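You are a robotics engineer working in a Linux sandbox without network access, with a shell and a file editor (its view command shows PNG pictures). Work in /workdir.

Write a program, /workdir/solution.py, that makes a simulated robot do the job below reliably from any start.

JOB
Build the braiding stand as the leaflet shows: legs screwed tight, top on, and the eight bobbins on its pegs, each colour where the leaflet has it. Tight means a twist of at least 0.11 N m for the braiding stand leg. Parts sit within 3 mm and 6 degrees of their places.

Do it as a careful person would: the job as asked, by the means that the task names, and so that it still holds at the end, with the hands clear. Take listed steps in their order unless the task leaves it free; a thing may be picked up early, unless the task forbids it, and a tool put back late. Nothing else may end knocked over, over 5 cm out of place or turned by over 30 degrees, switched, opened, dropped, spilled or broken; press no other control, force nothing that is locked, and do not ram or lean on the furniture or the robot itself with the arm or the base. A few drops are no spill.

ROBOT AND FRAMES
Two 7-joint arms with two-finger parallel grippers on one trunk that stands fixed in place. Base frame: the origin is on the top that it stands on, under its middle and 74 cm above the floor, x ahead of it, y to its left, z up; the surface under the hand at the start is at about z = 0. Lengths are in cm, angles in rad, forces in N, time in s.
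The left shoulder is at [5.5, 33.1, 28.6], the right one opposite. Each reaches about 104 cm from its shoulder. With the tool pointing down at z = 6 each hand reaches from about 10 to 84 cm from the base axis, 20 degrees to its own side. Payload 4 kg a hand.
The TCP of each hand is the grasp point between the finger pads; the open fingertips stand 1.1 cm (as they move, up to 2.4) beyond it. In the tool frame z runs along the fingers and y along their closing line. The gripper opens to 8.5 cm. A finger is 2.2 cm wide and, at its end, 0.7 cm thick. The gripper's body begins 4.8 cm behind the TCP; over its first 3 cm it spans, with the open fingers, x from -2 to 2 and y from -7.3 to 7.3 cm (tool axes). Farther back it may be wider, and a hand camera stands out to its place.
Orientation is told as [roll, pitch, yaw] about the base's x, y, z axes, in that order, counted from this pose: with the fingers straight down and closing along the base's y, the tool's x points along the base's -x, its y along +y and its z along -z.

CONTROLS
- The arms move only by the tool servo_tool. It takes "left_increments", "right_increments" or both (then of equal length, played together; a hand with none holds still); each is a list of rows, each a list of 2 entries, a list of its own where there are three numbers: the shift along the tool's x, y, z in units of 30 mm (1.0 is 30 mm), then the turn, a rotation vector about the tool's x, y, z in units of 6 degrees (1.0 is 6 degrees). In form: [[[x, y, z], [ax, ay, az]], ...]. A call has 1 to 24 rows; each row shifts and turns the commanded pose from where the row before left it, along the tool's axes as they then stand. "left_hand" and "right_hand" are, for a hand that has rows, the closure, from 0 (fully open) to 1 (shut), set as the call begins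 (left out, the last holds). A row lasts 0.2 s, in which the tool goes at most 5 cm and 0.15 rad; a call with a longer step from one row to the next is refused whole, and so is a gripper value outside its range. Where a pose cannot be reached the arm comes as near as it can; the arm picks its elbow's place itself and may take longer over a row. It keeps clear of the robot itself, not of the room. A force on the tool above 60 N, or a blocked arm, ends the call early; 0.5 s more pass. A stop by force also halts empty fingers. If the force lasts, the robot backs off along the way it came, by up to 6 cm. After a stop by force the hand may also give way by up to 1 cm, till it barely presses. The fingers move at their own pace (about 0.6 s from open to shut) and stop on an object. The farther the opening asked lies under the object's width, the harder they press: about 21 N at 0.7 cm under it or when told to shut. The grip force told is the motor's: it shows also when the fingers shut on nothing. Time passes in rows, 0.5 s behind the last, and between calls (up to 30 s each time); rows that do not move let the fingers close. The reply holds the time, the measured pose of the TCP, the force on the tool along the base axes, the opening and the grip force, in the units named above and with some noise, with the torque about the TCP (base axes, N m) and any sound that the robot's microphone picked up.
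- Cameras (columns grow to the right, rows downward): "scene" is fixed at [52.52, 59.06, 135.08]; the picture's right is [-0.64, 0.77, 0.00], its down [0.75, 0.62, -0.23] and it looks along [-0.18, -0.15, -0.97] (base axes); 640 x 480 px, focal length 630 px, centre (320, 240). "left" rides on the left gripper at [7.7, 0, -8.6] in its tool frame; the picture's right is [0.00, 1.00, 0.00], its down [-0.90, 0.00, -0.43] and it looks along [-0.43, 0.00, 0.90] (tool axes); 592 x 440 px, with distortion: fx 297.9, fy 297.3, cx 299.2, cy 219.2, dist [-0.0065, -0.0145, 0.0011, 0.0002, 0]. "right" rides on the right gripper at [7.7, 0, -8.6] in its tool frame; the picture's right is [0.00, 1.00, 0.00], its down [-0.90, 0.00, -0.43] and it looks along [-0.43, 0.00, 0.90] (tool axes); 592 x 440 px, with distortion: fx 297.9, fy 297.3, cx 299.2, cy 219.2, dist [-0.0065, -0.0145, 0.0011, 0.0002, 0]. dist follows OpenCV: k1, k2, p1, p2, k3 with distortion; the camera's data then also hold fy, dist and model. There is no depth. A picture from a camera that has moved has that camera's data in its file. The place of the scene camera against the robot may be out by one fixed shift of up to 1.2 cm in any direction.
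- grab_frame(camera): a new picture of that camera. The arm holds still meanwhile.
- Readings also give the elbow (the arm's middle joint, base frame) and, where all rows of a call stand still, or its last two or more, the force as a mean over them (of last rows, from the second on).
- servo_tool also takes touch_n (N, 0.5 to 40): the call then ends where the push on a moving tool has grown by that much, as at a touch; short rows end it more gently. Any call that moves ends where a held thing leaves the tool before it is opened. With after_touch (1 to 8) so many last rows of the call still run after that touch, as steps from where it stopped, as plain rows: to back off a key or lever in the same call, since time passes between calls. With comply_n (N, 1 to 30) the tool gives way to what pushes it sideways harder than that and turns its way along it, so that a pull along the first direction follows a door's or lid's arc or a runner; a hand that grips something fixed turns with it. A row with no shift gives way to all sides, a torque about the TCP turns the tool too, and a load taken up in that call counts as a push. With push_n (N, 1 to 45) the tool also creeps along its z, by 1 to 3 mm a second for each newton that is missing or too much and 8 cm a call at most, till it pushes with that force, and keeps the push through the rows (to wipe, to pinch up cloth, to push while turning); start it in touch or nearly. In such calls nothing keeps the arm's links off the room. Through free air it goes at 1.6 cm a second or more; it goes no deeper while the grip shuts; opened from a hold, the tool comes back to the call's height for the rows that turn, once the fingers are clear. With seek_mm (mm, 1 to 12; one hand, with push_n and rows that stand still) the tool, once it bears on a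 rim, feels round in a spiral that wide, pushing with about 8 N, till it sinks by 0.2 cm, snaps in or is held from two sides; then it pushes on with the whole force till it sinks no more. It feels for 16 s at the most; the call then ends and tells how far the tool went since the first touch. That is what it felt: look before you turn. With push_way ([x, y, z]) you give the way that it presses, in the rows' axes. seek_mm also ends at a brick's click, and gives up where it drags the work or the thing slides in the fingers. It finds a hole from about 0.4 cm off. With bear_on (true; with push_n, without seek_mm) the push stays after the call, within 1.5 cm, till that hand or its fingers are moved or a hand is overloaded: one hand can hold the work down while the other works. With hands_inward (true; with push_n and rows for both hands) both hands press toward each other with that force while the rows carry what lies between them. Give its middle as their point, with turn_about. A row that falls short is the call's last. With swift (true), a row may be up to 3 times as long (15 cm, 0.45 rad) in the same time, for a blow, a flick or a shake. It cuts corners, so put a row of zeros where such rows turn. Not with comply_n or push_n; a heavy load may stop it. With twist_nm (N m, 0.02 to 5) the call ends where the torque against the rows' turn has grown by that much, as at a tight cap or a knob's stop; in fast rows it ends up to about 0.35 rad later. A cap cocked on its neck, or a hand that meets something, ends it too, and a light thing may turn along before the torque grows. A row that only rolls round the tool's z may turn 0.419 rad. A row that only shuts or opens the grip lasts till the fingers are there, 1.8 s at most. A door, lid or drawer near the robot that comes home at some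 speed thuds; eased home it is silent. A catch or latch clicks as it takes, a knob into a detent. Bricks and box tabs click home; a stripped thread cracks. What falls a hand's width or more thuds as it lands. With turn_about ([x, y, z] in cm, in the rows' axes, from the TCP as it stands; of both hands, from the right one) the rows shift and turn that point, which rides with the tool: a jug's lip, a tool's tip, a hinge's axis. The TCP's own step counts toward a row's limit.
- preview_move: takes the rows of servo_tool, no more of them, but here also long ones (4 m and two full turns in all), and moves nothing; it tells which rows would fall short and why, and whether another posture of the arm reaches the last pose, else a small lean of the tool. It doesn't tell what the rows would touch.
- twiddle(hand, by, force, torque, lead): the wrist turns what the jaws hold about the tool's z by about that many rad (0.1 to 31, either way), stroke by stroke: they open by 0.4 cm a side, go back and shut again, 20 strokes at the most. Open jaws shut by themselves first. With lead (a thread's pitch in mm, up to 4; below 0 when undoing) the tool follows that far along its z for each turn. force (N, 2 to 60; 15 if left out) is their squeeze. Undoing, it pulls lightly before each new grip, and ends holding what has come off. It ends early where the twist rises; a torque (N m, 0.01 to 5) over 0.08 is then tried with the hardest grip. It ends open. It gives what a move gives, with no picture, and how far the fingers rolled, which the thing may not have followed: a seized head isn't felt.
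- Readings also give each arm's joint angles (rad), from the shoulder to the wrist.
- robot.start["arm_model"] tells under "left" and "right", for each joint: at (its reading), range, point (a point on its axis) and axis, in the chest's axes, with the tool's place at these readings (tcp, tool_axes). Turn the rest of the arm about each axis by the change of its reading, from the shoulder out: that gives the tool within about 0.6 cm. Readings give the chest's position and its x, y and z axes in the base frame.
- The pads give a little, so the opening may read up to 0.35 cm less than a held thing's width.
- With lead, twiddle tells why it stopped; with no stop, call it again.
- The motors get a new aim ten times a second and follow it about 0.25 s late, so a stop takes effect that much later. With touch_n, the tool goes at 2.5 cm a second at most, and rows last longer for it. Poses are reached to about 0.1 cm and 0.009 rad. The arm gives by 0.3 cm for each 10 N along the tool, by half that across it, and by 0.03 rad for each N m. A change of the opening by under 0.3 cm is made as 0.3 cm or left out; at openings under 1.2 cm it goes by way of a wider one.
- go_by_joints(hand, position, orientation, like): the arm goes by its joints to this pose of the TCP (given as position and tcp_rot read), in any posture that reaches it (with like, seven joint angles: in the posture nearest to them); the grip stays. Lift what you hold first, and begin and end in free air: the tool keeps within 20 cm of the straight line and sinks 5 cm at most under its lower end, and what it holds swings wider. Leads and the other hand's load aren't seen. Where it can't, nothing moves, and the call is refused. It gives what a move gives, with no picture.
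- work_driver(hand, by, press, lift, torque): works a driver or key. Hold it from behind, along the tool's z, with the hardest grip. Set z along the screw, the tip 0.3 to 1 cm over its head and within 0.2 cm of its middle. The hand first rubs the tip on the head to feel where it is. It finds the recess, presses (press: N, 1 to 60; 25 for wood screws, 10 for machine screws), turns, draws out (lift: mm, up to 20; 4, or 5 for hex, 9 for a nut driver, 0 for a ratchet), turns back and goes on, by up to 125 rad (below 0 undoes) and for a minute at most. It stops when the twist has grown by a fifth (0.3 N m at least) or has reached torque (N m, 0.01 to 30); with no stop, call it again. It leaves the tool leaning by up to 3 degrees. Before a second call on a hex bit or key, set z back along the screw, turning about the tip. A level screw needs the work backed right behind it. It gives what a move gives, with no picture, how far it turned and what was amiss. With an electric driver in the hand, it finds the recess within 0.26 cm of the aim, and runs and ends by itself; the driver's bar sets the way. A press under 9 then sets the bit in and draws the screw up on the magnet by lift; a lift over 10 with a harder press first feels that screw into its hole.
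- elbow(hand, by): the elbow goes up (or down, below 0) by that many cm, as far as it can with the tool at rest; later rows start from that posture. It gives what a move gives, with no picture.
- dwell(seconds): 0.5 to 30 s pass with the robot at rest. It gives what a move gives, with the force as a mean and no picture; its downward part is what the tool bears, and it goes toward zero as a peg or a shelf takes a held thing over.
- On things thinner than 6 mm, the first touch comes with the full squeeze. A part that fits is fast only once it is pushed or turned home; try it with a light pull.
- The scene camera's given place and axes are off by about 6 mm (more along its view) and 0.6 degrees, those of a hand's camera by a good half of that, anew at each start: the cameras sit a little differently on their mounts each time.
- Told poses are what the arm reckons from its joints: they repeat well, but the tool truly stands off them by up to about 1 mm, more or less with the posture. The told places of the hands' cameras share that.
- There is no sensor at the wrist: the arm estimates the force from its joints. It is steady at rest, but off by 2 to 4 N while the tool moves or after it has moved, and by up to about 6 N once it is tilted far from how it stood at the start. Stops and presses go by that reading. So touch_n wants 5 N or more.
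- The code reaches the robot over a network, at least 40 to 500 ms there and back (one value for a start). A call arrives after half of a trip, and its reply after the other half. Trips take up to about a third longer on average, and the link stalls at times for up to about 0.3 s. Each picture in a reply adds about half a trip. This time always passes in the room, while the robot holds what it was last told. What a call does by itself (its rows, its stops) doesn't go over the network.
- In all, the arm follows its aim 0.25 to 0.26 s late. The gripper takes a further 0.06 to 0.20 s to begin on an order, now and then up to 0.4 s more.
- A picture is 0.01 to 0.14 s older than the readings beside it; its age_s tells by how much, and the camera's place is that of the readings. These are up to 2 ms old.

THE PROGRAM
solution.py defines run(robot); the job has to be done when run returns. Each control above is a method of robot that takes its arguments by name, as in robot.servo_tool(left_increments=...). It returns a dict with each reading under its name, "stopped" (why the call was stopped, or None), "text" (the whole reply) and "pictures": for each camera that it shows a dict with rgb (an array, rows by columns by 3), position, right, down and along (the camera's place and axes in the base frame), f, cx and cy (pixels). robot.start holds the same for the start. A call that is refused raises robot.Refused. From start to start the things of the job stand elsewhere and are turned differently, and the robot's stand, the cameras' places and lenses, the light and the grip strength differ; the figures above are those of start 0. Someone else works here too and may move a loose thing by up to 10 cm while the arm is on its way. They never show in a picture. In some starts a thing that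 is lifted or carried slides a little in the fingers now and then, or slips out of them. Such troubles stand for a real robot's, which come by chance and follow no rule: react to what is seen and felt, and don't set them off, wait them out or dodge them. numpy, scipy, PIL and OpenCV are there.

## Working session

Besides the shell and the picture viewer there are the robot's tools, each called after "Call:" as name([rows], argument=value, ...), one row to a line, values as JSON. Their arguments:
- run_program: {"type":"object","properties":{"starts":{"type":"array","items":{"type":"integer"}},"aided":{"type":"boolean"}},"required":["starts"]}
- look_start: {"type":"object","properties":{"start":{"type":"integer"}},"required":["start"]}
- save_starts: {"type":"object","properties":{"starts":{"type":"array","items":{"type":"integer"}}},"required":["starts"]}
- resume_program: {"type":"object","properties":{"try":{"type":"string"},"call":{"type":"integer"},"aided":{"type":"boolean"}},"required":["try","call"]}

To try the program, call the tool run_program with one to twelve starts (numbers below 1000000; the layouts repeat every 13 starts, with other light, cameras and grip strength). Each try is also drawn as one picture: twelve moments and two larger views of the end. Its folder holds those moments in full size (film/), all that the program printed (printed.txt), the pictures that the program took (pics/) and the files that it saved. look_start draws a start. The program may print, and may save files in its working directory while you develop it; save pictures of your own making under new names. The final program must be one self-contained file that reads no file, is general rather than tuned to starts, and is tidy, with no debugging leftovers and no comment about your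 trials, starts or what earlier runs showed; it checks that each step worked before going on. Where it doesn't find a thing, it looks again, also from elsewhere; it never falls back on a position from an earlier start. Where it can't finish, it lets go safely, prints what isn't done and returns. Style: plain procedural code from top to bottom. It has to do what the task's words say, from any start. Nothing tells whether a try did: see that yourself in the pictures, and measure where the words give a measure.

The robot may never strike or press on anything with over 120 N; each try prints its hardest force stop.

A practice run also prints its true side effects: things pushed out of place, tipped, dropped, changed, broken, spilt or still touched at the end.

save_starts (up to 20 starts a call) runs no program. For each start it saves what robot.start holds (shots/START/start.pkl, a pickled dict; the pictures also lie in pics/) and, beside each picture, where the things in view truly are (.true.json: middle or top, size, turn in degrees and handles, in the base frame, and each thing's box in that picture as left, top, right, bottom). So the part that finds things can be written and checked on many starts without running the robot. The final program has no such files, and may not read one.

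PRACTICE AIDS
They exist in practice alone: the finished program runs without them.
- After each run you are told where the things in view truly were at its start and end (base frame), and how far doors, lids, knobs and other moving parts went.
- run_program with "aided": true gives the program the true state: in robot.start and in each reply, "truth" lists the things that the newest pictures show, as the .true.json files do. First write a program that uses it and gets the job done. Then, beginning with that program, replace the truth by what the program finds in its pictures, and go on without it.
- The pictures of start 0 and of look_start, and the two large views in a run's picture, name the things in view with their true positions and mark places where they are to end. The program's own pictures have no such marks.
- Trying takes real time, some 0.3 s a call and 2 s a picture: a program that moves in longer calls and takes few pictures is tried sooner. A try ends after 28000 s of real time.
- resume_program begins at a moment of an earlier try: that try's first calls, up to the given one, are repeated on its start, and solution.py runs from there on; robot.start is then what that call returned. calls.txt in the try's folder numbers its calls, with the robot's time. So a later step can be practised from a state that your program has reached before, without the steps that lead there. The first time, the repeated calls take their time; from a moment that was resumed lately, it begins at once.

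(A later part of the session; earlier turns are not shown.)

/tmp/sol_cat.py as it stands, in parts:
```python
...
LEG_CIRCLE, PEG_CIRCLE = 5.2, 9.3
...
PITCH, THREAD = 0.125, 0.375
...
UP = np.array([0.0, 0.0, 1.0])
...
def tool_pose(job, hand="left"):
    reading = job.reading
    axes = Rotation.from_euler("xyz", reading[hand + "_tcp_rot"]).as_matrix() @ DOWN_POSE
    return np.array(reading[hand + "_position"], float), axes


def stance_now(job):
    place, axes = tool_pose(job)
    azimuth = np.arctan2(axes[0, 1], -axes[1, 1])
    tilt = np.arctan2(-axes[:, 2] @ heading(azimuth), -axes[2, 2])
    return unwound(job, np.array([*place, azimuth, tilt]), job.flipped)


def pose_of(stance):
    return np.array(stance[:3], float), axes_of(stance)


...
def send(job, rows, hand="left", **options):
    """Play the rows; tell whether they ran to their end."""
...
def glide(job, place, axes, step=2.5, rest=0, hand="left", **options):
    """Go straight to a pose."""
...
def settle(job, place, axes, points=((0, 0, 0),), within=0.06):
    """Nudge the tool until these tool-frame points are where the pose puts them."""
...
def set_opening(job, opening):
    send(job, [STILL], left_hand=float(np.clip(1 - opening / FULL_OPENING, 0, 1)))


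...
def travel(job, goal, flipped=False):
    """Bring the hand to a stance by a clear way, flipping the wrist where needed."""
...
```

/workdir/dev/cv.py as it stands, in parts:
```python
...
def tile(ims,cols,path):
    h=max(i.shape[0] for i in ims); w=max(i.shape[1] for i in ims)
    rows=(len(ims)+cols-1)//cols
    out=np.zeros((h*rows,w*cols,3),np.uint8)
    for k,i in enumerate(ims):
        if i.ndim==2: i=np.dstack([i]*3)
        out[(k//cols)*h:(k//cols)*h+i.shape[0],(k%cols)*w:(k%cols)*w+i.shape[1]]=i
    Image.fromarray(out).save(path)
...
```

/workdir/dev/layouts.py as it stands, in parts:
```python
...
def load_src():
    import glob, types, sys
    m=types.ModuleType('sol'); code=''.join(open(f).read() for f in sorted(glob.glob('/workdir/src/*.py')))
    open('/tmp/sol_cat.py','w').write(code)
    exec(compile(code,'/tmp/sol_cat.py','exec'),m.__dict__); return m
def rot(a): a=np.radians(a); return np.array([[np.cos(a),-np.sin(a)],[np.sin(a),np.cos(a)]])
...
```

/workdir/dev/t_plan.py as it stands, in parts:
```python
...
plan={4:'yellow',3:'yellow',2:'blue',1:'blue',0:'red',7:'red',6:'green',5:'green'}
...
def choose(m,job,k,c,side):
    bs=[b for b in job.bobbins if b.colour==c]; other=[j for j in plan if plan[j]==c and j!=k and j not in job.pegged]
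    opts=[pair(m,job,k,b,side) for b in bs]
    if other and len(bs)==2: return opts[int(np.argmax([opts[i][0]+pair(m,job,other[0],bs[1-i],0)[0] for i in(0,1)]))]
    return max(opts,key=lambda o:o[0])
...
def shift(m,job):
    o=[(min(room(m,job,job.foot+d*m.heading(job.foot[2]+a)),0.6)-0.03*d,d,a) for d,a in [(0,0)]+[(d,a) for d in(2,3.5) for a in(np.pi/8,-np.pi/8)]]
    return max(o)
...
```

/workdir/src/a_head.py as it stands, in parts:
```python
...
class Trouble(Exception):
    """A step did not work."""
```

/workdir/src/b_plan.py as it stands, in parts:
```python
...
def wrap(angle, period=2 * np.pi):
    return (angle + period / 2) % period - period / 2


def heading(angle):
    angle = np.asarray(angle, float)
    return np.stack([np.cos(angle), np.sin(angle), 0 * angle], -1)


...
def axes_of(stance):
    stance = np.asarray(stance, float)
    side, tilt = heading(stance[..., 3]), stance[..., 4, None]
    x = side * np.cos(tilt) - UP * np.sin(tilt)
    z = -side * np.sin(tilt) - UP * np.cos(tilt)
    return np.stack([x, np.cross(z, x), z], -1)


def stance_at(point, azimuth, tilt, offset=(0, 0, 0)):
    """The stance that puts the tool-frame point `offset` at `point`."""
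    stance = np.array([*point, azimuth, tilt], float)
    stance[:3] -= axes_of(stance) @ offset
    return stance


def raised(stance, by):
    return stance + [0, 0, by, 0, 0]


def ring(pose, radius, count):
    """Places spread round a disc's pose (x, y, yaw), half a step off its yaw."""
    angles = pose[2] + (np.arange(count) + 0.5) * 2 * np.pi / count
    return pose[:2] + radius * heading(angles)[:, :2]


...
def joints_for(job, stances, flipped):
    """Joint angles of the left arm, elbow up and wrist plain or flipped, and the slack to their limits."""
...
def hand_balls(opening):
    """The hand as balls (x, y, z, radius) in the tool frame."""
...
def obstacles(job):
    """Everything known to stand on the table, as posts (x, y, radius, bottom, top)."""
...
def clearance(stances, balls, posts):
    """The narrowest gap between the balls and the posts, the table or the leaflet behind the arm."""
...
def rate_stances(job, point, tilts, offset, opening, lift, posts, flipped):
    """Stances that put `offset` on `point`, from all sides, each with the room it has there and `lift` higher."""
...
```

View /workdir/v/a.png

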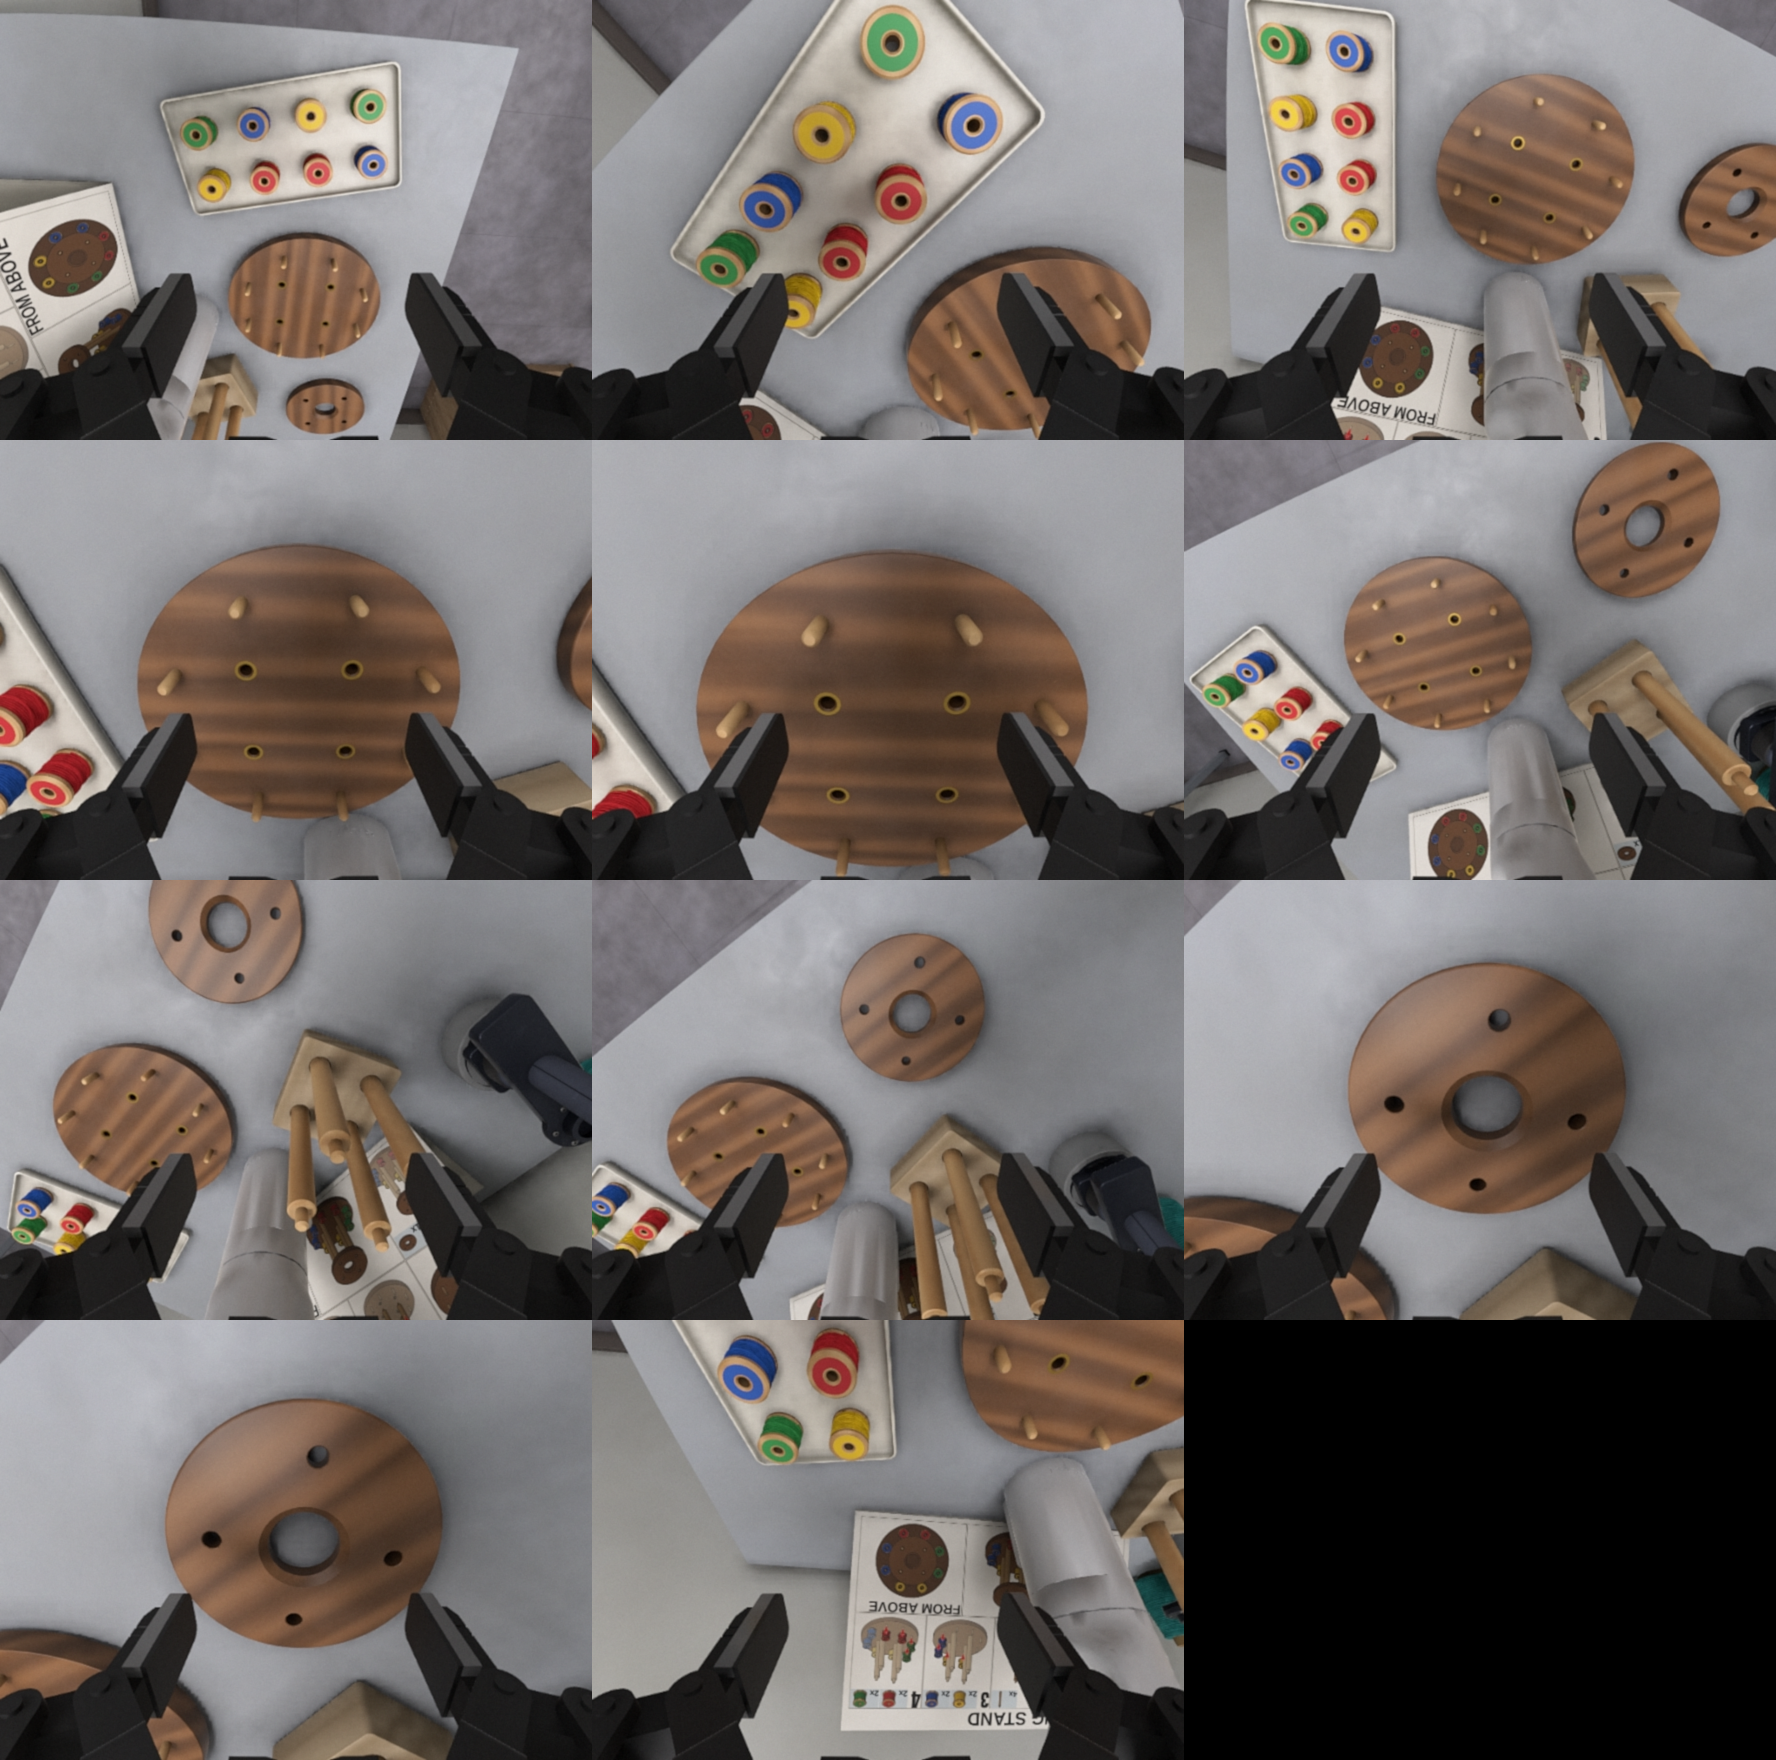

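```bash
cd /workdir && cat > /tmp/a.py <<'E'
import sys; sys.path.insert(0,'/workdir/dev')
from cv import *
ims=[]
for s in range(13):
    st=pickle.load(open(f'shots/{s}/start.pkl','rb'))
    ims.append(cv2.resize(st['pictures']['left']['rgb'],None,fx=0.7,fy=0.7,interpolation=cv2.INTER_AREA))
    c=st['pictures']['left']; print(s,c['f'],c['cx'],c['cy'],c['dist'],st['left_position'],st['right_position'],c['rgb'].shape)
tile(ims,4,'v/a.png')
E
python /tmp/a.py
```

```text
0 297.9 299.2 219.2 [-0.0065 -0.0145  0.0011  0.0002  0.    ] [6.22, 67.66, 33.97] [37.61, 0.67, 33.44] (440, 592, 3)
1 297.9 299.2 219.2 [-0.0065 -0.0145  0.0011  0.0002  0.    ] [39.93, 48.28, 35.04] [37.67, 0.15, 28.9] (440, 592, 3)
2 297.9 299.2 219.2 [-0.0065 -0.0145  0.0011  0.0002  0.    ] [41.77, 62.6, 31.16] [37.58, 1.89, 37.15] (440, 592, 3)
3 297.9 299.2 219.2 [-0.0065 -0.0145  0.0011  0.0002  0.    ] [20.65, 78.1, 29.5] [45.3, 7.91, 33.59] (440, 592, 3)
4 297.9 299.2 219.2 [-0.0065 -0.0145  0.0011  0.0002  0.    ] [20.79, 78.15, 27.88] [37.15, 6.13, 27.69] (440, 592, 3)
5 297.9 299.2 219.2 [-0.0065 -0.0145  0.0011  0.0002  0.    ] [6.21, 67.67, 37.74] [37.58, 1.66, 30.36] (440, 592, 3)
6 297.9 299.2 219.2 [-0.0065 -0.0145  0.0011  0.0002  0.    ] [6.18, 67.64, 32.55] [37.52, 1.93, 36.66] (440, 592, 3)
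7 297.9 299.2 219.2 [-0.0065 -0.0145  0.0011  0.0002  0.    ] [6.18, 67.66, 37.53] [37.06, 6.54, 25.02] (440, 592, 3)
8 297.9 299.2 219.2 [-0.0065 -0.0145  0.0011  0.0002  0.    ] [6.5, 67.98, 31.32] [37.55, 1.98, 37.01] (440, 592, 3)
9 297.9 299.2 219.2 [-0.0065 -0.0145  0.0011  0.0002  0.    ] [16.87, 66.3, 37.0] [37.55, 1.33, 27.63] (440, 592, 3)
10 297.9 299.2 219.2 [-0.0065 -0.0145  0.0011  0.0002  0.    ] [20.7, 78.1, 27.46] [37.12, 6.01, 29.02] (440, 592, 3)
11 297.9 299.2 219.2 [-0.0065 -0.0145  0.0011  0.0002  0.    ] [47.8, 52.9, 33.31] [36.97, 7.01, 35.1] (440, 592, 3)
12 297.9 299.2 219.2 [-0.0065 -0.0145  0.0011  0.0002  0.    ] [6.22, 67.66, 37.52] [37.33, 4.96, 32.54] (440, 592, 3)
```

View /workdir/v/a.png

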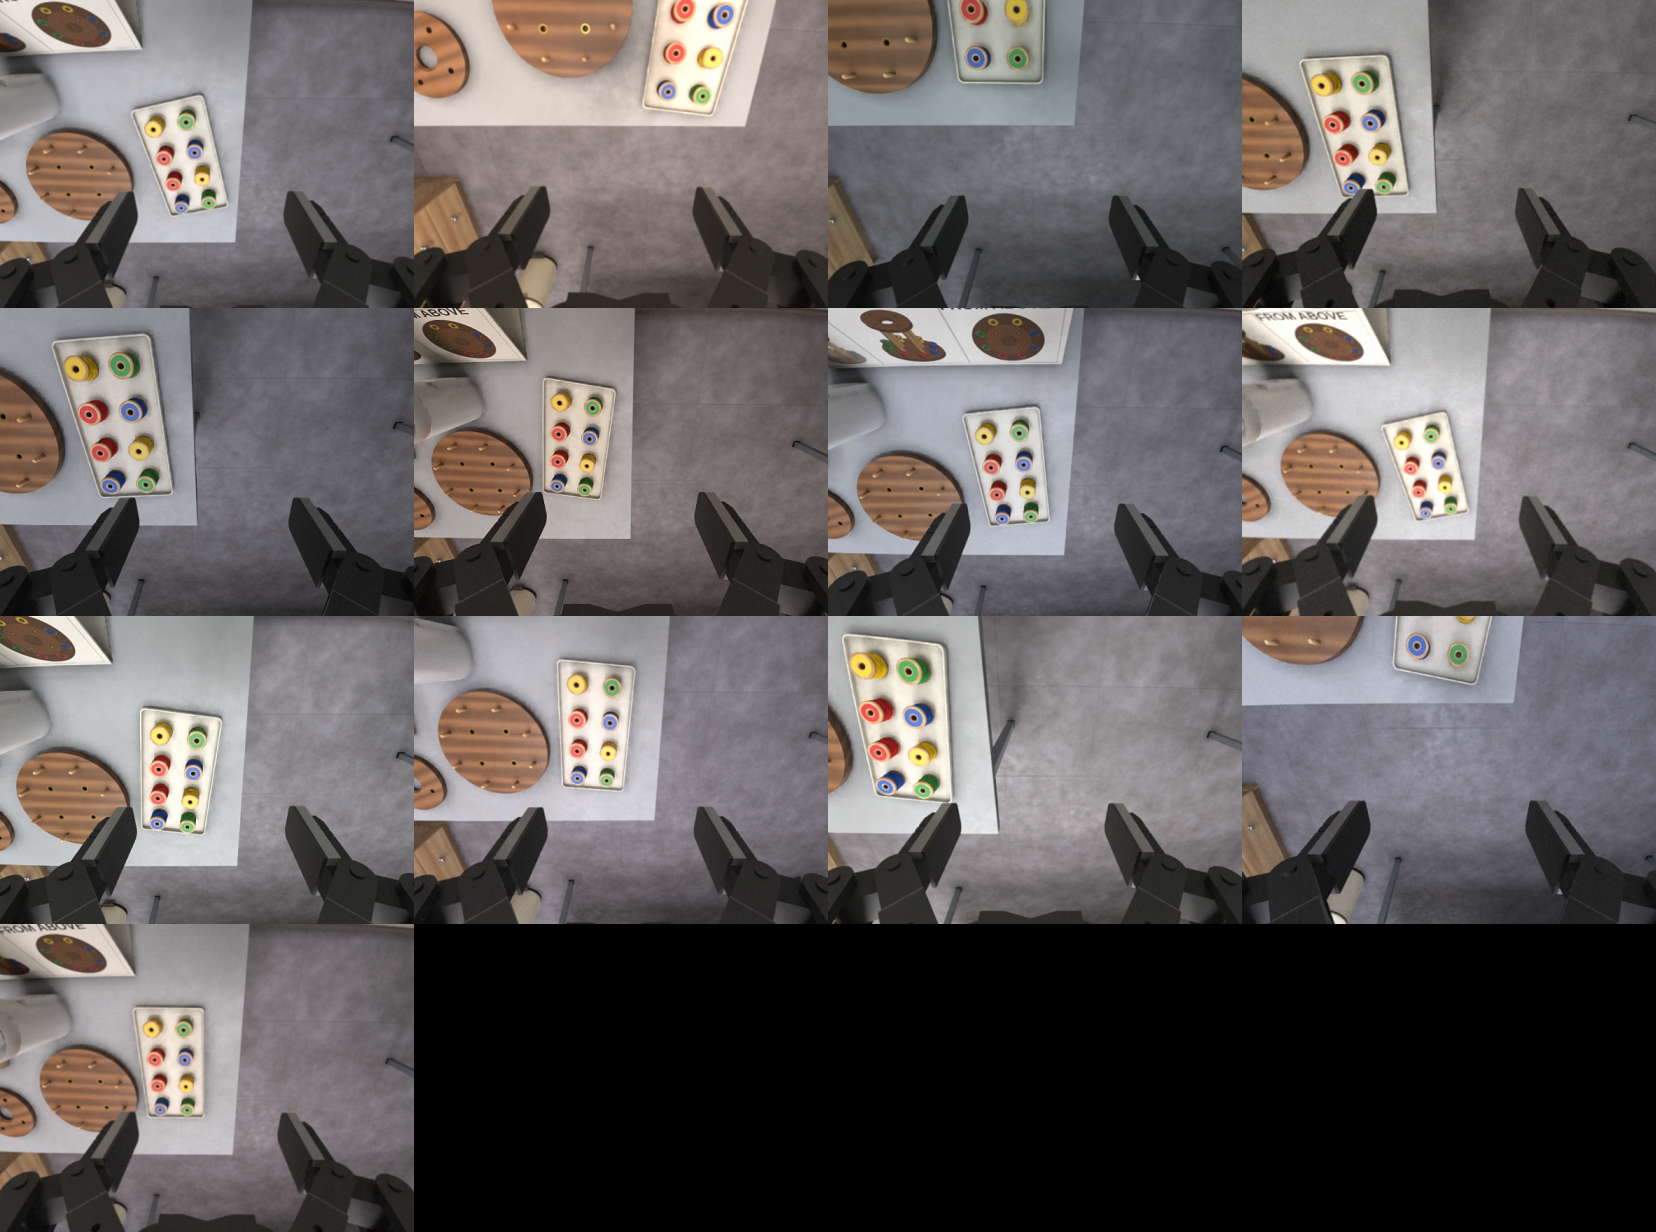

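```bash
cd /workdir && df -h . | tail -1 && head -c 1500 runs/006_start0/calls.txt && python - <<'E'
import json
for t in json.load(open('/workdir/shots/0/pics/000_scene.true.json'))['things']: print(t)
E
```

```text
/dev/vda        252G  1.5G   80G   2% /
1 2.8 s go_by_joints
2 9.5 s go_by_joints
3 12.7 s servo_tool
4 14.0 s servo_tool
5 15.4 s servo_tool
6 15.6 s grab_frame
7 17.5 s servo_tool
8 17.6 s grab_frame
9 19.0 s servo_tool
10 19.1 s grab_frame
11 21.2 s servo_tool
12 21.4 s grab_frame
13 23.1 s servo_tool
14 25.1 s servo_tool
15 25.2 s grab_frame
16 34.0 s go_by_joints
17 34.2 s grab_frame
18 37.6 s servo_tool
19 37.8 s grab_frame
20 39.5 s servo_tool
21 39.6 s grab_frame
22 41.9 s servo_tool
23 42.1 s grab_frame
24 102.1 s twiddle
25 102.3 s grab_frame
26 139.7 s twiddle
27 139.8 s grab_frame
28 141.2 s servo_tool
29 141.3 s grab_frame
{'name': 'braiding stand foot', 'centre': [24.5, 38.0, 2.3], 'size': [23.6, 23.6, 4.6], 'yaw': 90.0, 'tilt': 0, 'foot_top_z': [0.0, 4.6], 'box': [274, 173, 382, 279]}
{'name': 'braiding stand top', 'centre': [30.7, 10.9, 0.8], 'size': [15.6, 15.6, 1.6], 'yaw': 98.0, 'tilt': 0, 'foot_top_z': [0.0, 1.6], 'box': [182, 138, 253, 206]}
{'name': 'braiding bobbin', 'centre': [16.7, 64.6, 2.1], 'size': [3.6, 3.6, 3.4], 'yaw': 102.0, 'tilt': 0, 'foot_top_z': [0.4, 3.8], 'box': [438, 265, 458, 284]}
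{'name': 'braiding bobbin', 'centre': [31.0, 61.1, 2.1], 'size': [3.6, 3.6, 3.4], 'yaw': 142.0, 'tilt': 0, 'foot_top_z': [0.4, 3.8], 'box': [384, 305, 402, 324]}
{'name': 'braiding bobbin', 'centre': [23.1, 66.1, 2.1], 'size': [3.6, 3.6, 3.4], 'yaw': -178.0, 'tilt': 0, 'foot_top_z': [0.4, 3.8], 'box': [425, 292, 445, 311]}
{'name': 'braiding bobbin', 'centre': [11.6, 56.8, 2.1], 'size': [3.6, 3.6, 3.4], 'yaw': -138.0, 'tilt': 0, 'foot_top_z': [0.4, 3.8], 'box': [423, 224, 442, 244]}
{'name': 'braiding bobbin', 'centre': [29.5, 67.5, 2.1], 'size': [3.6, 3.6, 3.4], 'yaw': -98.0, 'tilt': 0, 'foot_top_z': [0.4, 3.8], 'box': [412, 320, 431, 339]}
{'name': 'braiding bobbin', 'centre': [10.2, 63.2, 2.1], 'size': [3.6, 3.6, 3.4], 'yaw': -58.0, 'tilt': 0, 'foot_top_z': [0.4, 3.8], 'box': [451, 238, 470, 257]}
{'name': 'braiding bobbin', 'centre': [18.1, 58.2, 2.1], 'size': [3.6, 3.6, 3.4], 'yaw': -18.0, 'tilt': 0, 'foot_top_z': [0.4, 3.8], 'box': [410, 251, 429, 270]}
{'name': 'braiding bobbin', 'centre': [24.5, 59.6, 2.1], 'size': [3.6, 3.6, 3.4], 'yaw': 22.0, 'tilt': 0, 'foot_top_z': [0.4, 3.8], 'box': [397, 278, 416, 297]}
{'name': 'braiding stand leg', 'centre': [13.9, 15.0, 11.1], 'size': [2.2, 2.2, 20.7], 'yaw': 111.0, 'tilt': 0, 'foot_top_z': [0.8, 21.5], 'box': [269, 84, 285, 128]}
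{'name': 'braiding stand leg', 'centre': [7.9, 12.7, 11.1], 'size': [2.2, 2.2, 20.7], 'yaw': 111.0, 'tilt': 0, 'foot_top_z': [0.8, 21.5], 'box': [280, 57, 294, 102]}
{'name': 'braiding stand leg', 'centre': [11.5, 21.0, 11.1], 'size': [2.2, 2.2, 20.7], 'yaw': 111.0, 'tilt': 0, 'foot_top_z': [0.8, 21.5], 'box': [300, 94, 312, 136]}
{'name': 'braiding stand leg', 'centre': [5.6, 18.7, 11.1], 'size': [2.2, 2.2, 20.7], 'yaw': 111.0, 'tilt': 0, 'foot_top_z': [0.8, 21.5], 'box': [310, 66, 321, 111]}
{'name': 'bobbin tray', 'centre': [20.6, 62.1, 0.7], 'size': [15.0, 28.0, 1.4], 'yaw': 102.0, 'tilt': 0, 'foot_top_z': [0.0, 1.4], 'box': [368, 212, 483, 355]}
{'name': 'swift knob', 'centre': [23.0, -25.5, 1.0], 'size': [3.2, 3.2, 2.0], 'yaw': 90.0, 'tilt': 0, 'foot_top_z': [0.0, 2.0], 'box': [117, 51, 131, 60]}
```

```bash
cd /workdir && cat > dev/logrobot.py <<'E'
import pickle, numpy as np, cv2, time, sys
class LogRobot:
    def __init__(s,robot,first=0):
        s.r=robot; s.start=robot.start; s.Refused=robot.Refused; s.n=first; s.f=open('log.pk','wb'); s.last=robot.start; s.truth=robot.start.get('truth'); s.t0=time.time(); s.tag=''
        s.dump('start',{},robot.start)
    def dump(s,name,kw,r):
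        d=dict(r)
        if d.get('pictures'):
            d['pictures']={k:dict(v,rgb=cv2.imencode('.png',v['rgb'])[1]) for k,v in d['pictures'].items()}
        fr=sys._getframe(2); who=[]
        while fr and len(who)<6: who.append(fr.f_code.co_name); fr=fr.f_back
        pickle.dump(dict(n=s.n,name=name,kw=kw,reply=d,who=who,tag=s.tag,wall=time.time()-s.t0),s.f); s.f.flush()
    def __getattr__(s,name):
        fn=getattr(s.r,name)
        def call(**kw):
            r=fn(**kw); s.n+=1
            if 'truth' in r and r.get('pictures'): s.truth=r['truth']
            if 't' in r: s.last=r
            s.dump(name,kw,r); return r
        return call
def extra(r): return [l for l in r['text'].split('\n') if l and not l.startswith(('left_','right_','chest','t:','left joints','right joints'))]
def read(path):
    out=[]; last=None
    with open(path if path.endswith('.pk') else path+'/log.pk','rb') as f:
        while True:
            try: e=pickle.load(f)
            except Exception: break
            if 't' in e['reply']: last=e['reply']
            e['reading']=last; out.append(e)
    return out
def pic(e,cam='left'):
    p=e['reply']['pictures'][cam]; return dict(p,rgb=cv2.imdecode(p['rgb'],1))
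E
cat > dev/drv1.py <<'E'
import sys; sys.path.insert(0,'/workdir/dev')
from layouts import load_src
from logrobot import *
globals().update({k:v for k,v in load_src().__dict__.items() if not k.startswith('__')})
import t_plan as tp, copy
m=tp.m
def say(job,*a):
    r=job.reading; print('[%d t%.0f w%.0f]'%(job.robot.n,r['t'],time.time()-job.robot.t0),*a,r['left_position'],'o',r['left_opening'],'F',r['left_contact_force'],'Tz',r['left_torque'][2],extra(r) or '',flush=True)
def look(job,tag,cam='left'):
    job.robot.tag=tag; r=job.robot.grab_frame(camera=cam); job.robot.tag=''
    return r['truth']
def named(tr,n): return [t for t in tr if t['name'].endswith(n)]
def upd(job,tr):
    for t in named(tr,'foot'):
        new=np.array([*t['centre'][:2],wrap(np.radians(t['yaw']),np.pi/2)])
        if job.foot is not None and np.linalg.norm(new[:2]-job.foot[:2])>0.25: print('   foot moved',job.foot.round(2),new.round(2))
        job.foot=new
    for t in named(tr,'top'):
        if job.top is not None and np.linalg.norm(t['centre'][:2]-job.top[:2])>0.25: print('   top moved',job.top.round(2),t['centre'])
        if t['centre'][2]<1: job.top=np.array([*t['centre'][:2],wrap(np.radians(t['yaw']),np.pi/2)])
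def near(tr,n,p):
    c=named(tr,n)
    return min(c,key=lambda t:np.linalg.norm(np.array(t['centre'][:2])-p[:2])) if c else None
def outward(job,p): return np.arctan2(p[1]-job.shoulder[1],p[0]-job.shoulder[0])
def checkpoint(job,name):
    d={k:v for k,v in vars(job).items() if k!='robot'}; d['reading']={k:v for k,v in job.reading.items() if k!='pictures'}
    pickle.dump(d,open('job_%d.pkl'%job.robot.n,'wb')); say(job,'== checkpoint',name)
def survey(job):
    p,a=tool_pose(job,'right'); glide(job,np.array([p[0],p[1],max(p[2],36)]),a,step=4,hand='right'); glide(job,np.array([35,-30,42.]),a,step=4,hand='right')
    say(job,'parked'); seen={}
    for k,(b,r,z,t) in enumerate([(65,27,32,0),(10,25,32,0),(-40,30,34,0),(-72,24,36,0)]):
        b=np.radians(b); travel(job,np.array([*(job.shoulder[:2]+r*heading(b)[:2]),z,b,t])); tr=look(job,'survey%d'%k); upd(job,tr)
        for t in tr: seen[t['name'],tuple(t['centre'])]=t
        say(job,'survey',k)
    tr=list(seen.values()); job.legs=[np.array(t['centre'][:2]) for t in named(tr,'leg')]; job.rack=list(job.legs)
    t=named(tr,'tray')[0]; cols=[('yellow',-9.9,-3.3),('red',-3.3,-3.3),('red',3.3,-3.3),('blue',9.9,-3.3),('green',-9.9,3.3),('blue',-3.3,3.3),('yellow',3.3,3.3),('green',9.9,3.3)]
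    job.bobbins=[SimpleNamespace(colour=c,at=np.array([*(np.array(t['centre'][:2])+tp.rot(t['yaw']-90)@[a,b]),3.8])) for c,a,b in cols]
    print(len(job.legs),'legs')
def calibrate(job):
    out=outward(job,job.foot)
    for k,(az,tilt,back) in enumerate([(-1.2,0.0,14),(0,0.0,17),(1.2,0.0,14),(0.3,-0.35,14)]):
        s=stance_at([*job.foot[:2],2.2],out+az,tilt,(-3,0,back))
        if joints_for(job,s,False)[1][0]<0: print('calib out of reach',k); continue
        travel(job,s); upd(job,look(job,'calib%d'%k)); say(job,'calib',k)
def pull(job):
    _,d,a=tp.shift(m,job); print('shift',d,a)
    if not d: return
    way=heading(job.foot[2]+a); peg=job.foot[:2]+PEG_CIRCLE*way[:2]
    s=np.array([*peg,5.3,job.foot[2]+a,0]); set_opening(job,3)
    travel(job,raised(s,4)); look(job,'pull_above'); glide(job,*pose_of(s)); set_opening(job,0); say(job,'peg held')
    glide(job,s[:3]+d*way,axes_of(s),step=0.6,rest=1); say(job,'pulled'); set_opening(job,3)
    glide(job,s[:3]+d*way+6*UP,axes_of(s)); upd(job,look(job,'pull_after'))
def leg_balls(): return np.array([[0,0,z,1.2] for z in np.arange(-2,17.5,1.5)])
def sweep(job,p):
    az=outward(job,p)+np.arange(-2.4,2.41,0.1); S=np.array([[*p,a,0] for a in az])
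    ok=(clearance(S,hand_balls(3.4),obstacles(job))>0.7)&(joints_for(job,S,False)[1]>0)
    lo=hi=24
    while lo>0 and ok[lo-1]: lo-=1
    while hi<48 and ok[hi+1]: hi+=1
    return az[lo],az[hi]
def do_leg(job):
    leg=max(job.legs,key=lambda l:l[0]+0.3*l[1]); job.legs=[l for l in job.legs if l is not leg]
    S,room=rate_stances(job,[*leg,18.5],[0],(0,0,0),4.4,7,obstacles(job),False)
    Q=joints_for(job,S,False)[0]; s=S[np.argmax(np.minimum(room,1.2)-0.2*abs(Q[:,6]))]
    job.legs.append(leg); set_opening(job,4.4); travel(job,raised(s,7.5)); job.legs.pop()
    tr=look(job,'leg_above'); upd(job,tr); t=near(tr,'leg',leg)
    if np.linalg.norm(t['centre'][:2]-leg)>0.25: print('   leg moved',leg,t)
    s[:2]=t['centre'][:2]; settle(job,*pose_of(raised(s,7.5))); glide(job,*pose_of(s),step=1.5); settle(job,*pose_of(s)); set_opening(job,0); say(job,'gripped')
    glide(job,*pose_of(raised(s,7)),step=1.5); job.load=[leg_balls()]; tr=look(job,'leg_lifted'); print('   ',near(tr,'leg',leg))
    k=[k for k in (1,2,0,3) if k not in job.screwed][0]; hole=ring(job.foot,LEG_CIRCLE,4)[k]
    lo,hi=sweep(job,[*hole,18.9]); print('   sweep',lo,hi)
    h=np.array([*hole,21.1,hi-0.3,0]); travel(job,raised(h,2.5)); glide(job,*pose_of(h)); settle(job,*pose_of(h),points=[(0,0,17.7)])
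    tr=look(job,'leg_hover'); upd(job,tr); hole=ring(job.foot,LEG_CIRCLE,4)[k]; t=near(tr,'leg',hole); say(job,'hover',t['centre'],t['tilt'],hole.round(2))
    if job.reading['left_opening']<1.5 or t['tilt']>1: raise Trouble('leg lost/slid')
    h[:2]=hole; settle(job,*pose_of(h),points=[(0,0,17.7)])
    glide(job,*pose_of(raised(h,-2.5)),step=0.4,touch_n=6); say(job,'touch'); job.load=[]
    if job.reading['left_position'][2]>19.6: look(job,'leg_miss'); raise Trouble('missed')
    total=0
    for n in range(8):
        now=stance_now(job); a=wrap(now[3]-lo-2.4)+2.4; c=int(a/0.4)+1
        ok=send(job,[[[0,0,PITCH*a/c/2/np.pi/3],[0,0,a/c/np.radians(6)]]]*c,twist_nm=0.15)
        d=wrap(now[3]-stance_now(job)[3]-2.4)+2.4; total+=d; say(job,'stroke',round(d,2),round(total,2))
        tr=look(job,'leg_stroke'); t=near(tr,'leg',hole); print('   ',t['centre'],t['yaw'],t['foot_top_z'],[(t['centre'],t['yaw']) for t in named(tr,'foot')])
        if total>22 or (not ok and total>17): break
        set_opening(job,3.2); a=wrap(hi-stance_now(job)[3]-2.4)+2.4; c=int(a/0.4)+1
        send(job,[[[0,0,0],[0,0,-a/c/np.radians(6)]]]*c); set_opening(job,0)
    set_opening(job,3.6); p,a=tool_pose(job); glide(job,p+7*UP,a); job.screwed.add(k); tr=look(job,'leg_after'); upd(job,tr); print('   ',near(tr,'leg',hole))
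def do_bobbin(job):
    k=[k for k in tp.plan if k not in job.pegged][0]; side=np.sign(job.reading['left_joint angles'][4]) if job.flipped else 0
    _,b,pk,pl,r1,r2,sd=tp.choose(m,job,k,tp.plan[k],side); print('peg',k,'tilt',np.degrees(pk[4]).round(),'room',r1.round(2),r2.round(2))
    set_opening(job,4.8); travel(job,raised(pk,5),True); tr=look(job,'bob_above'); t=near(tr,'bobbin',b.at); say(job,'above')
    if np.linalg.norm(t['centre'][:2]-b.at[:2])>0.3: print('   bobbin moved',b.at,t)
    pk[:2]+=t['centre'][:2]-b.at[:2]; job.bobbins=[x for x in job.bobbins if x is not b]
    settle(job,*pose_of(raised(pk,5))); glide(job,*pose_of(pk),step=1.2); settle(job,*pose_of(pk)); look(job,'bob_around'); set_opening(job,0); say(job,'gripped')
    glide(job,*pose_of(raised(pk,5)),step=1.5); tr=look(job,'bob_lifted'); t=near(tr,'bobbin',b.at); print('   ',t['centre'],t['tilt'],t['foot_top_z'],b.at.round(1))
    ax=axes_of(pk); job.load=[np.array([[*(np.array(tp.off)+ax.T@[0,0,z]),1.9] for z in(-0.9,0.1)])]
    travel(job,raised(pl,4),True); settle(job,*pose_of(raised(pl,4))); old=ring(job.foot,PEG_CIRCLE,8)[k]; tr=look(job,'bob_hover'); upd(job,tr); peg=ring(job.foot,PEG_CIRCLE,8)[k]; pl[:2]+=peg-old
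    t=near(tr,'bobbin',peg); say(job,'hover',t['centre'],t['tilt'],peg.round(2))
    if job.reading['left_opening']<3: raise Trouble('bobbin lost')
    glide(job,*pose_of(raised(pl,2.8))); settle(job,*pose_of(raised(pl,2.8))); look(job,'bob_hover2')
    glide(job,*pose_of(raised(pl,-0.3)),step=0.5,touch_n=7); say(job,'down',round(job.reading['left_position'][2]-pl[2],2))
    job.load=[]; look(job,'bob_down'); set_opening(job,4.2); glide(job,*pose_of(raised(pl,4.5)),step=1.2); job.pegged.add(k)
    tr=look(job,'bob_after'); upd(job,tr); t=near(tr,'bobbin',peg); print('   ',t['centre'],t['tilt'],t['foot_top_z'],peg.round(2))
def do_top(job):
    set_opening(job,7.2); travel(job,np.array([*job.top[:2],14,outward(job,job.top),0])); upd(job,look(job,'top_view'))
    top=job.top; job.top=None; best=[]
    for q in range(4):
        for sd in(-1,1):
            a=top[2]+q*np.pi/2; s=np.array([*(top[:2]+4.73*heading(a)[:2]),2.2,a+sd*np.pi/2,0])
            for w in range(4):
                b=job.foot[2]+w*np.pi/2; e=np.array([*(job.foot[:2]+4.73*heading(b)[:2]),22.4,b+sd*np.pi/2,0])
                Q,sl=joints_for(job,[s,e],False); best.append((min(sl.min(),0.3)*5+min(clearance([s,e],hand_balls(7.2),obstacles(job)[:3]).min(),0)-0.1*abs(Q[:,6]).sum()-0.1*abs(Q[0,6]-Q[1,6]),q,w,sd,s,e))
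    _,q,w,sd,s,e=max(best,key=lambda b:b[0]); print('top',q,w,sd,s.round(2),e.round(2)); job.top=top
    travel(job,raised(s,5)); look(job,'top_above'); job.top=None; settle(job,*pose_of(raised(s,5))); glide(job,*pose_of(s),step=1); look(job,'top_around'); set_opening(job,0); say(job,'gripped')
    glide(job,*pose_of(raised(s,4)),step=1.2); tr=look(job,'top_lifted'); print('   ',named(tr,'top'))
    c=axes_of(s).T@(np.array([*top[:2],0.8])-s[:3]); job.load=[np.array([[*(c+r*heading(a)),1.6] for r in(3,6.6) for a in np.arange(0,6.28,0.4)])]
    travel(job,raised(e,3.5)); tr=look(job,'top_hover'); upd(job,tr); say(job,'hover',named(tr,'top'),job.foot)
    glide(job,*pose_of(raised(e,2.1))); settle(job,*pose_of(raised(e,2.1))); look(job,'top_hover2')
    glide(job,*pose_of(raised(e,-0.3)),step=0.4,touch_n=8); say(job,'down',round(job.reading['left_position'][2]-e[2],2)); look(job,'top_down')
    job.load=[]; set_opening(job,7.2); glide(job,*pose_of(raised(e,8))); job.topped=True; tr=look(job,'top_after'); print('   ',named(tr,'top'),job.foot)
def run(robot,resume=None):
    if resume:
        job=SimpleNamespace(**pickle.load(open('/workdir/runs/%s/job_%d.pkl'%resume,'rb'))); job.robot=LogRobot(robot,resume[1])
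    else:
        job=SimpleNamespace(robot=LogRobot(robot),reading=robot.start,shoulder=np.array([6,33,28.6]),flipped=False,load=[],foot=None,top=None,legs=[],rack=[],bobbins=[],pegged=set(),screwed=set(),topped=False)
    try:
        if not resume: survey(job); calibrate(job); pull(job); checkpoint(job,'ready')
        while len(job.screwed)<4: do_leg(job); checkpoint(job,'leg')
        while len(job.pegged)<8: do_bobbin(job); checkpoint(job,'bobbin')
        do_top(job)
    except Trouble as e:
        say(job,'TROUBLE',e); look(job,'trouble'); print([(t['name'],t['centre'],t['tilt']) for t in look(job,'trouble','scene') if t['tilt']>1])
E
cat > solution.py <<'E'
import sys; sys.path.insert(0,'/workdir/dev')
from drv1 import run
E
python -c "
import solution"
```

```text
(no output)
```

Call:
run_program(starts=[0], aided=true)

```text
start 0: the program crashed; ended at 122 s after 76 calls; force stops 0; side effects: none; picture: runs/008_start0/film.png
truly, at the start (base frame, cm): braiding stand foot middle [24.5, 38.0, 2.3], turned 90.0 degrees; braiding stand top middle [30.7, 10.9, 0.8], turned 98.0 degrees; braiding bobbin middle [16.7, 64.6, 2.1], turned 102.0 degrees; braiding bobbin middle [31.0, 61.1, 2.1], turned 142.0 degrees; braiding bobbin middle [23.1, 66.1, 2.1], turned -178.0 degrees; braiding bobbin middle [11.6, 56.8, 2.1], turned -138.0 degrees; braiding bobbin middle [29.5, 67.5, 2.1], turned -98.0 degrees; braiding bobbin middle [10.2, 63.2, 2.1], turned -58.0 degrees; braiding bobbin middle [18.1, 58.2, 2.1], turned -18.0 degrees; braiding bobbin middle [24.5, 59.6, 2.1], turned 22.0 degrees; braiding stand leg middle [13.9, 15.0, 11.1], turned 111.0 degrees; braiding stand leg middle [7.9, 12.7, 11.1], turned 111.0 degrees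; braiding stand leg middle [11.5, 21.0, 11.1], turned 111.0 degrees; braiding stand leg middle [5.6, 18.7, 11.1], turned 111.0 degrees; bobbin tray middle [20.6, 62.1, 0.7], turned 102.0 degrees; swift knob middle [23.0, -25.5, 1.0], turned 90.0 degrees
truly, at the end (base frame, cm): braiding stand foot middle [27.5, 39.3, 2.3], turned 90.0 degrees; braiding stand top middle [30.7, 10.9, 0.8], turned 98.0 degrees; braiding bobbin middle [16.7, 64.6, 2.1], turned 102.0 degrees; braiding bobbin middle [31.0, 61.1, 2.1], turned 142.0 degrees; braiding bobbin middle [23.1, 66.1, 2.1], turned -178.0 degrees; braiding bobbin middle [11.6, 56.8, 2.1], turned -138.0 degrees; braiding bobbin middle [29.5, 67.5, 2.1], turned -98.0 degrees; braiding bobbin middle [10.2, 63.2, 2.1], turned -58.0 degrees; braiding bobbin middle [18.1, 58.2, 2.1], turned -18.0 degrees; braiding bobbin middle [24.5, 59.6, 2.1], turned 22.0 degrees; braiding stand leg middle [23.8, 43.0, 11.5], turned -35.0 degrees; braiding stand leg middle [7.9, 12.7, 11.1], turned 111.0 degrees; braiding stand leg middle [11.5, 21.0, 11.1], turned 111.0 degrees; braiding stand leg middle [5.6, 18.7, 11.1], turned 111.0 degrees; bobbin tray middle [20.6, 62.1, 0.7], turned 102.0 degrees; stand leg rack middle [9.7, 16.9, 2.2], turned 111.0 degrees
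, 11.7] 5.0 [1.4, 22.0] [([27.5, 39.3, 2.3], 90.0)]
[52 t82 w156] stroke 4.8 10.03 [23.83, 42.95, 18.9] o 2.21 F [-2.1, -3.6, 2.3] Tz 0.0 
    [23.8, 43.0, 11.6] 90.0 [1.3, 21.9] [([27.5, 39.3, 2.3], 90.0)]
[57 t93 w177] stroke 2.12 12.15 [23.86, 43.02, 18.87] o 2.16 F [-0.9, -2.1, 0.8] Tz 0.0 ['stopped in row 6 (left hand): the torque grew by the amount asked; the commanded pose is now the measured one']
    [23.8, 43.0, 11.6] -31.0 [1.3, 21.9] [([27.5, 39.3, 2.3], 90.0)]
[62 t100 w191] stroke 1.34 13.5 [23.84, 42.94, 18.81] o 2.21 F [-1.1, -3.0, 1.6] Tz 0.1 ['stopped in row 4 (left hand): the torque grew by the amount asked; the commanded pose is now the measured one']
    [23.8, 43.0, 11.6] -108.0 [1.2, 21.9] [([27.5, 39.3, 2.3], 90.0)]
[67 t110 w212] stroke 4.8 18.3 [23.84, 43.0, 18.68] o 2.21 F [-1.9, 0.9, 2.1] Tz -0.04 
    [23.8, 43.0, 11.5] -24.0 [1.1, 21.8] [([27.5, 39.3, 2.3], 90.0)]
[72 t119 w230] stroke 0.18 18.48 [23.83, 42.99, 18.7] o 2.16 F [-2.8, -1.4, 1.2] Tz -0.06 ['stopped in row 2 (left hand): the torque grew by the amount asked; the commanded pose is now the measured one']
    [23.8, 43.0, 11.5] -35.0 [1.1, 21.8] [([27.5, 39.3, 2.3], 90.0)]
    {'name': 'braiding stand leg', 'centre': [23.8, 43.0, 11.5], 'size': [2.2, 2.2, 20.7], 'yaw': -35.0, 'tilt': 0, 'foot_top_z': [1.1, 21.8]}
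[76 t121 w236] == checkpoint leg [23.83, 42.93, 25.7] o 3.68 F [-1.9, -2.5, 0.6] Tz -0.08 
Traceback (most recent call last):
  File "/workdir/dev/drv1.py", line 128, in run
    while len(job.screwed)<4: do_leg(job); checkpoint(job,'leg')
                              ~~~~~~^^^^^
  File "/workdir/dev/drv1.py", line 64, in do_leg
    Q=joints_for(job,S,False)[0]; s=S[np.argmax(np.minimum(room,1.2)-0.2*abs(Q[:,6]))]
                                      ~~~~~~~~~^^^^^^^^^^^^^^^^^^^^^^^^^^^^^^^^^^^^^^
ValueError: attempt to get argmax of an empty sequence
```

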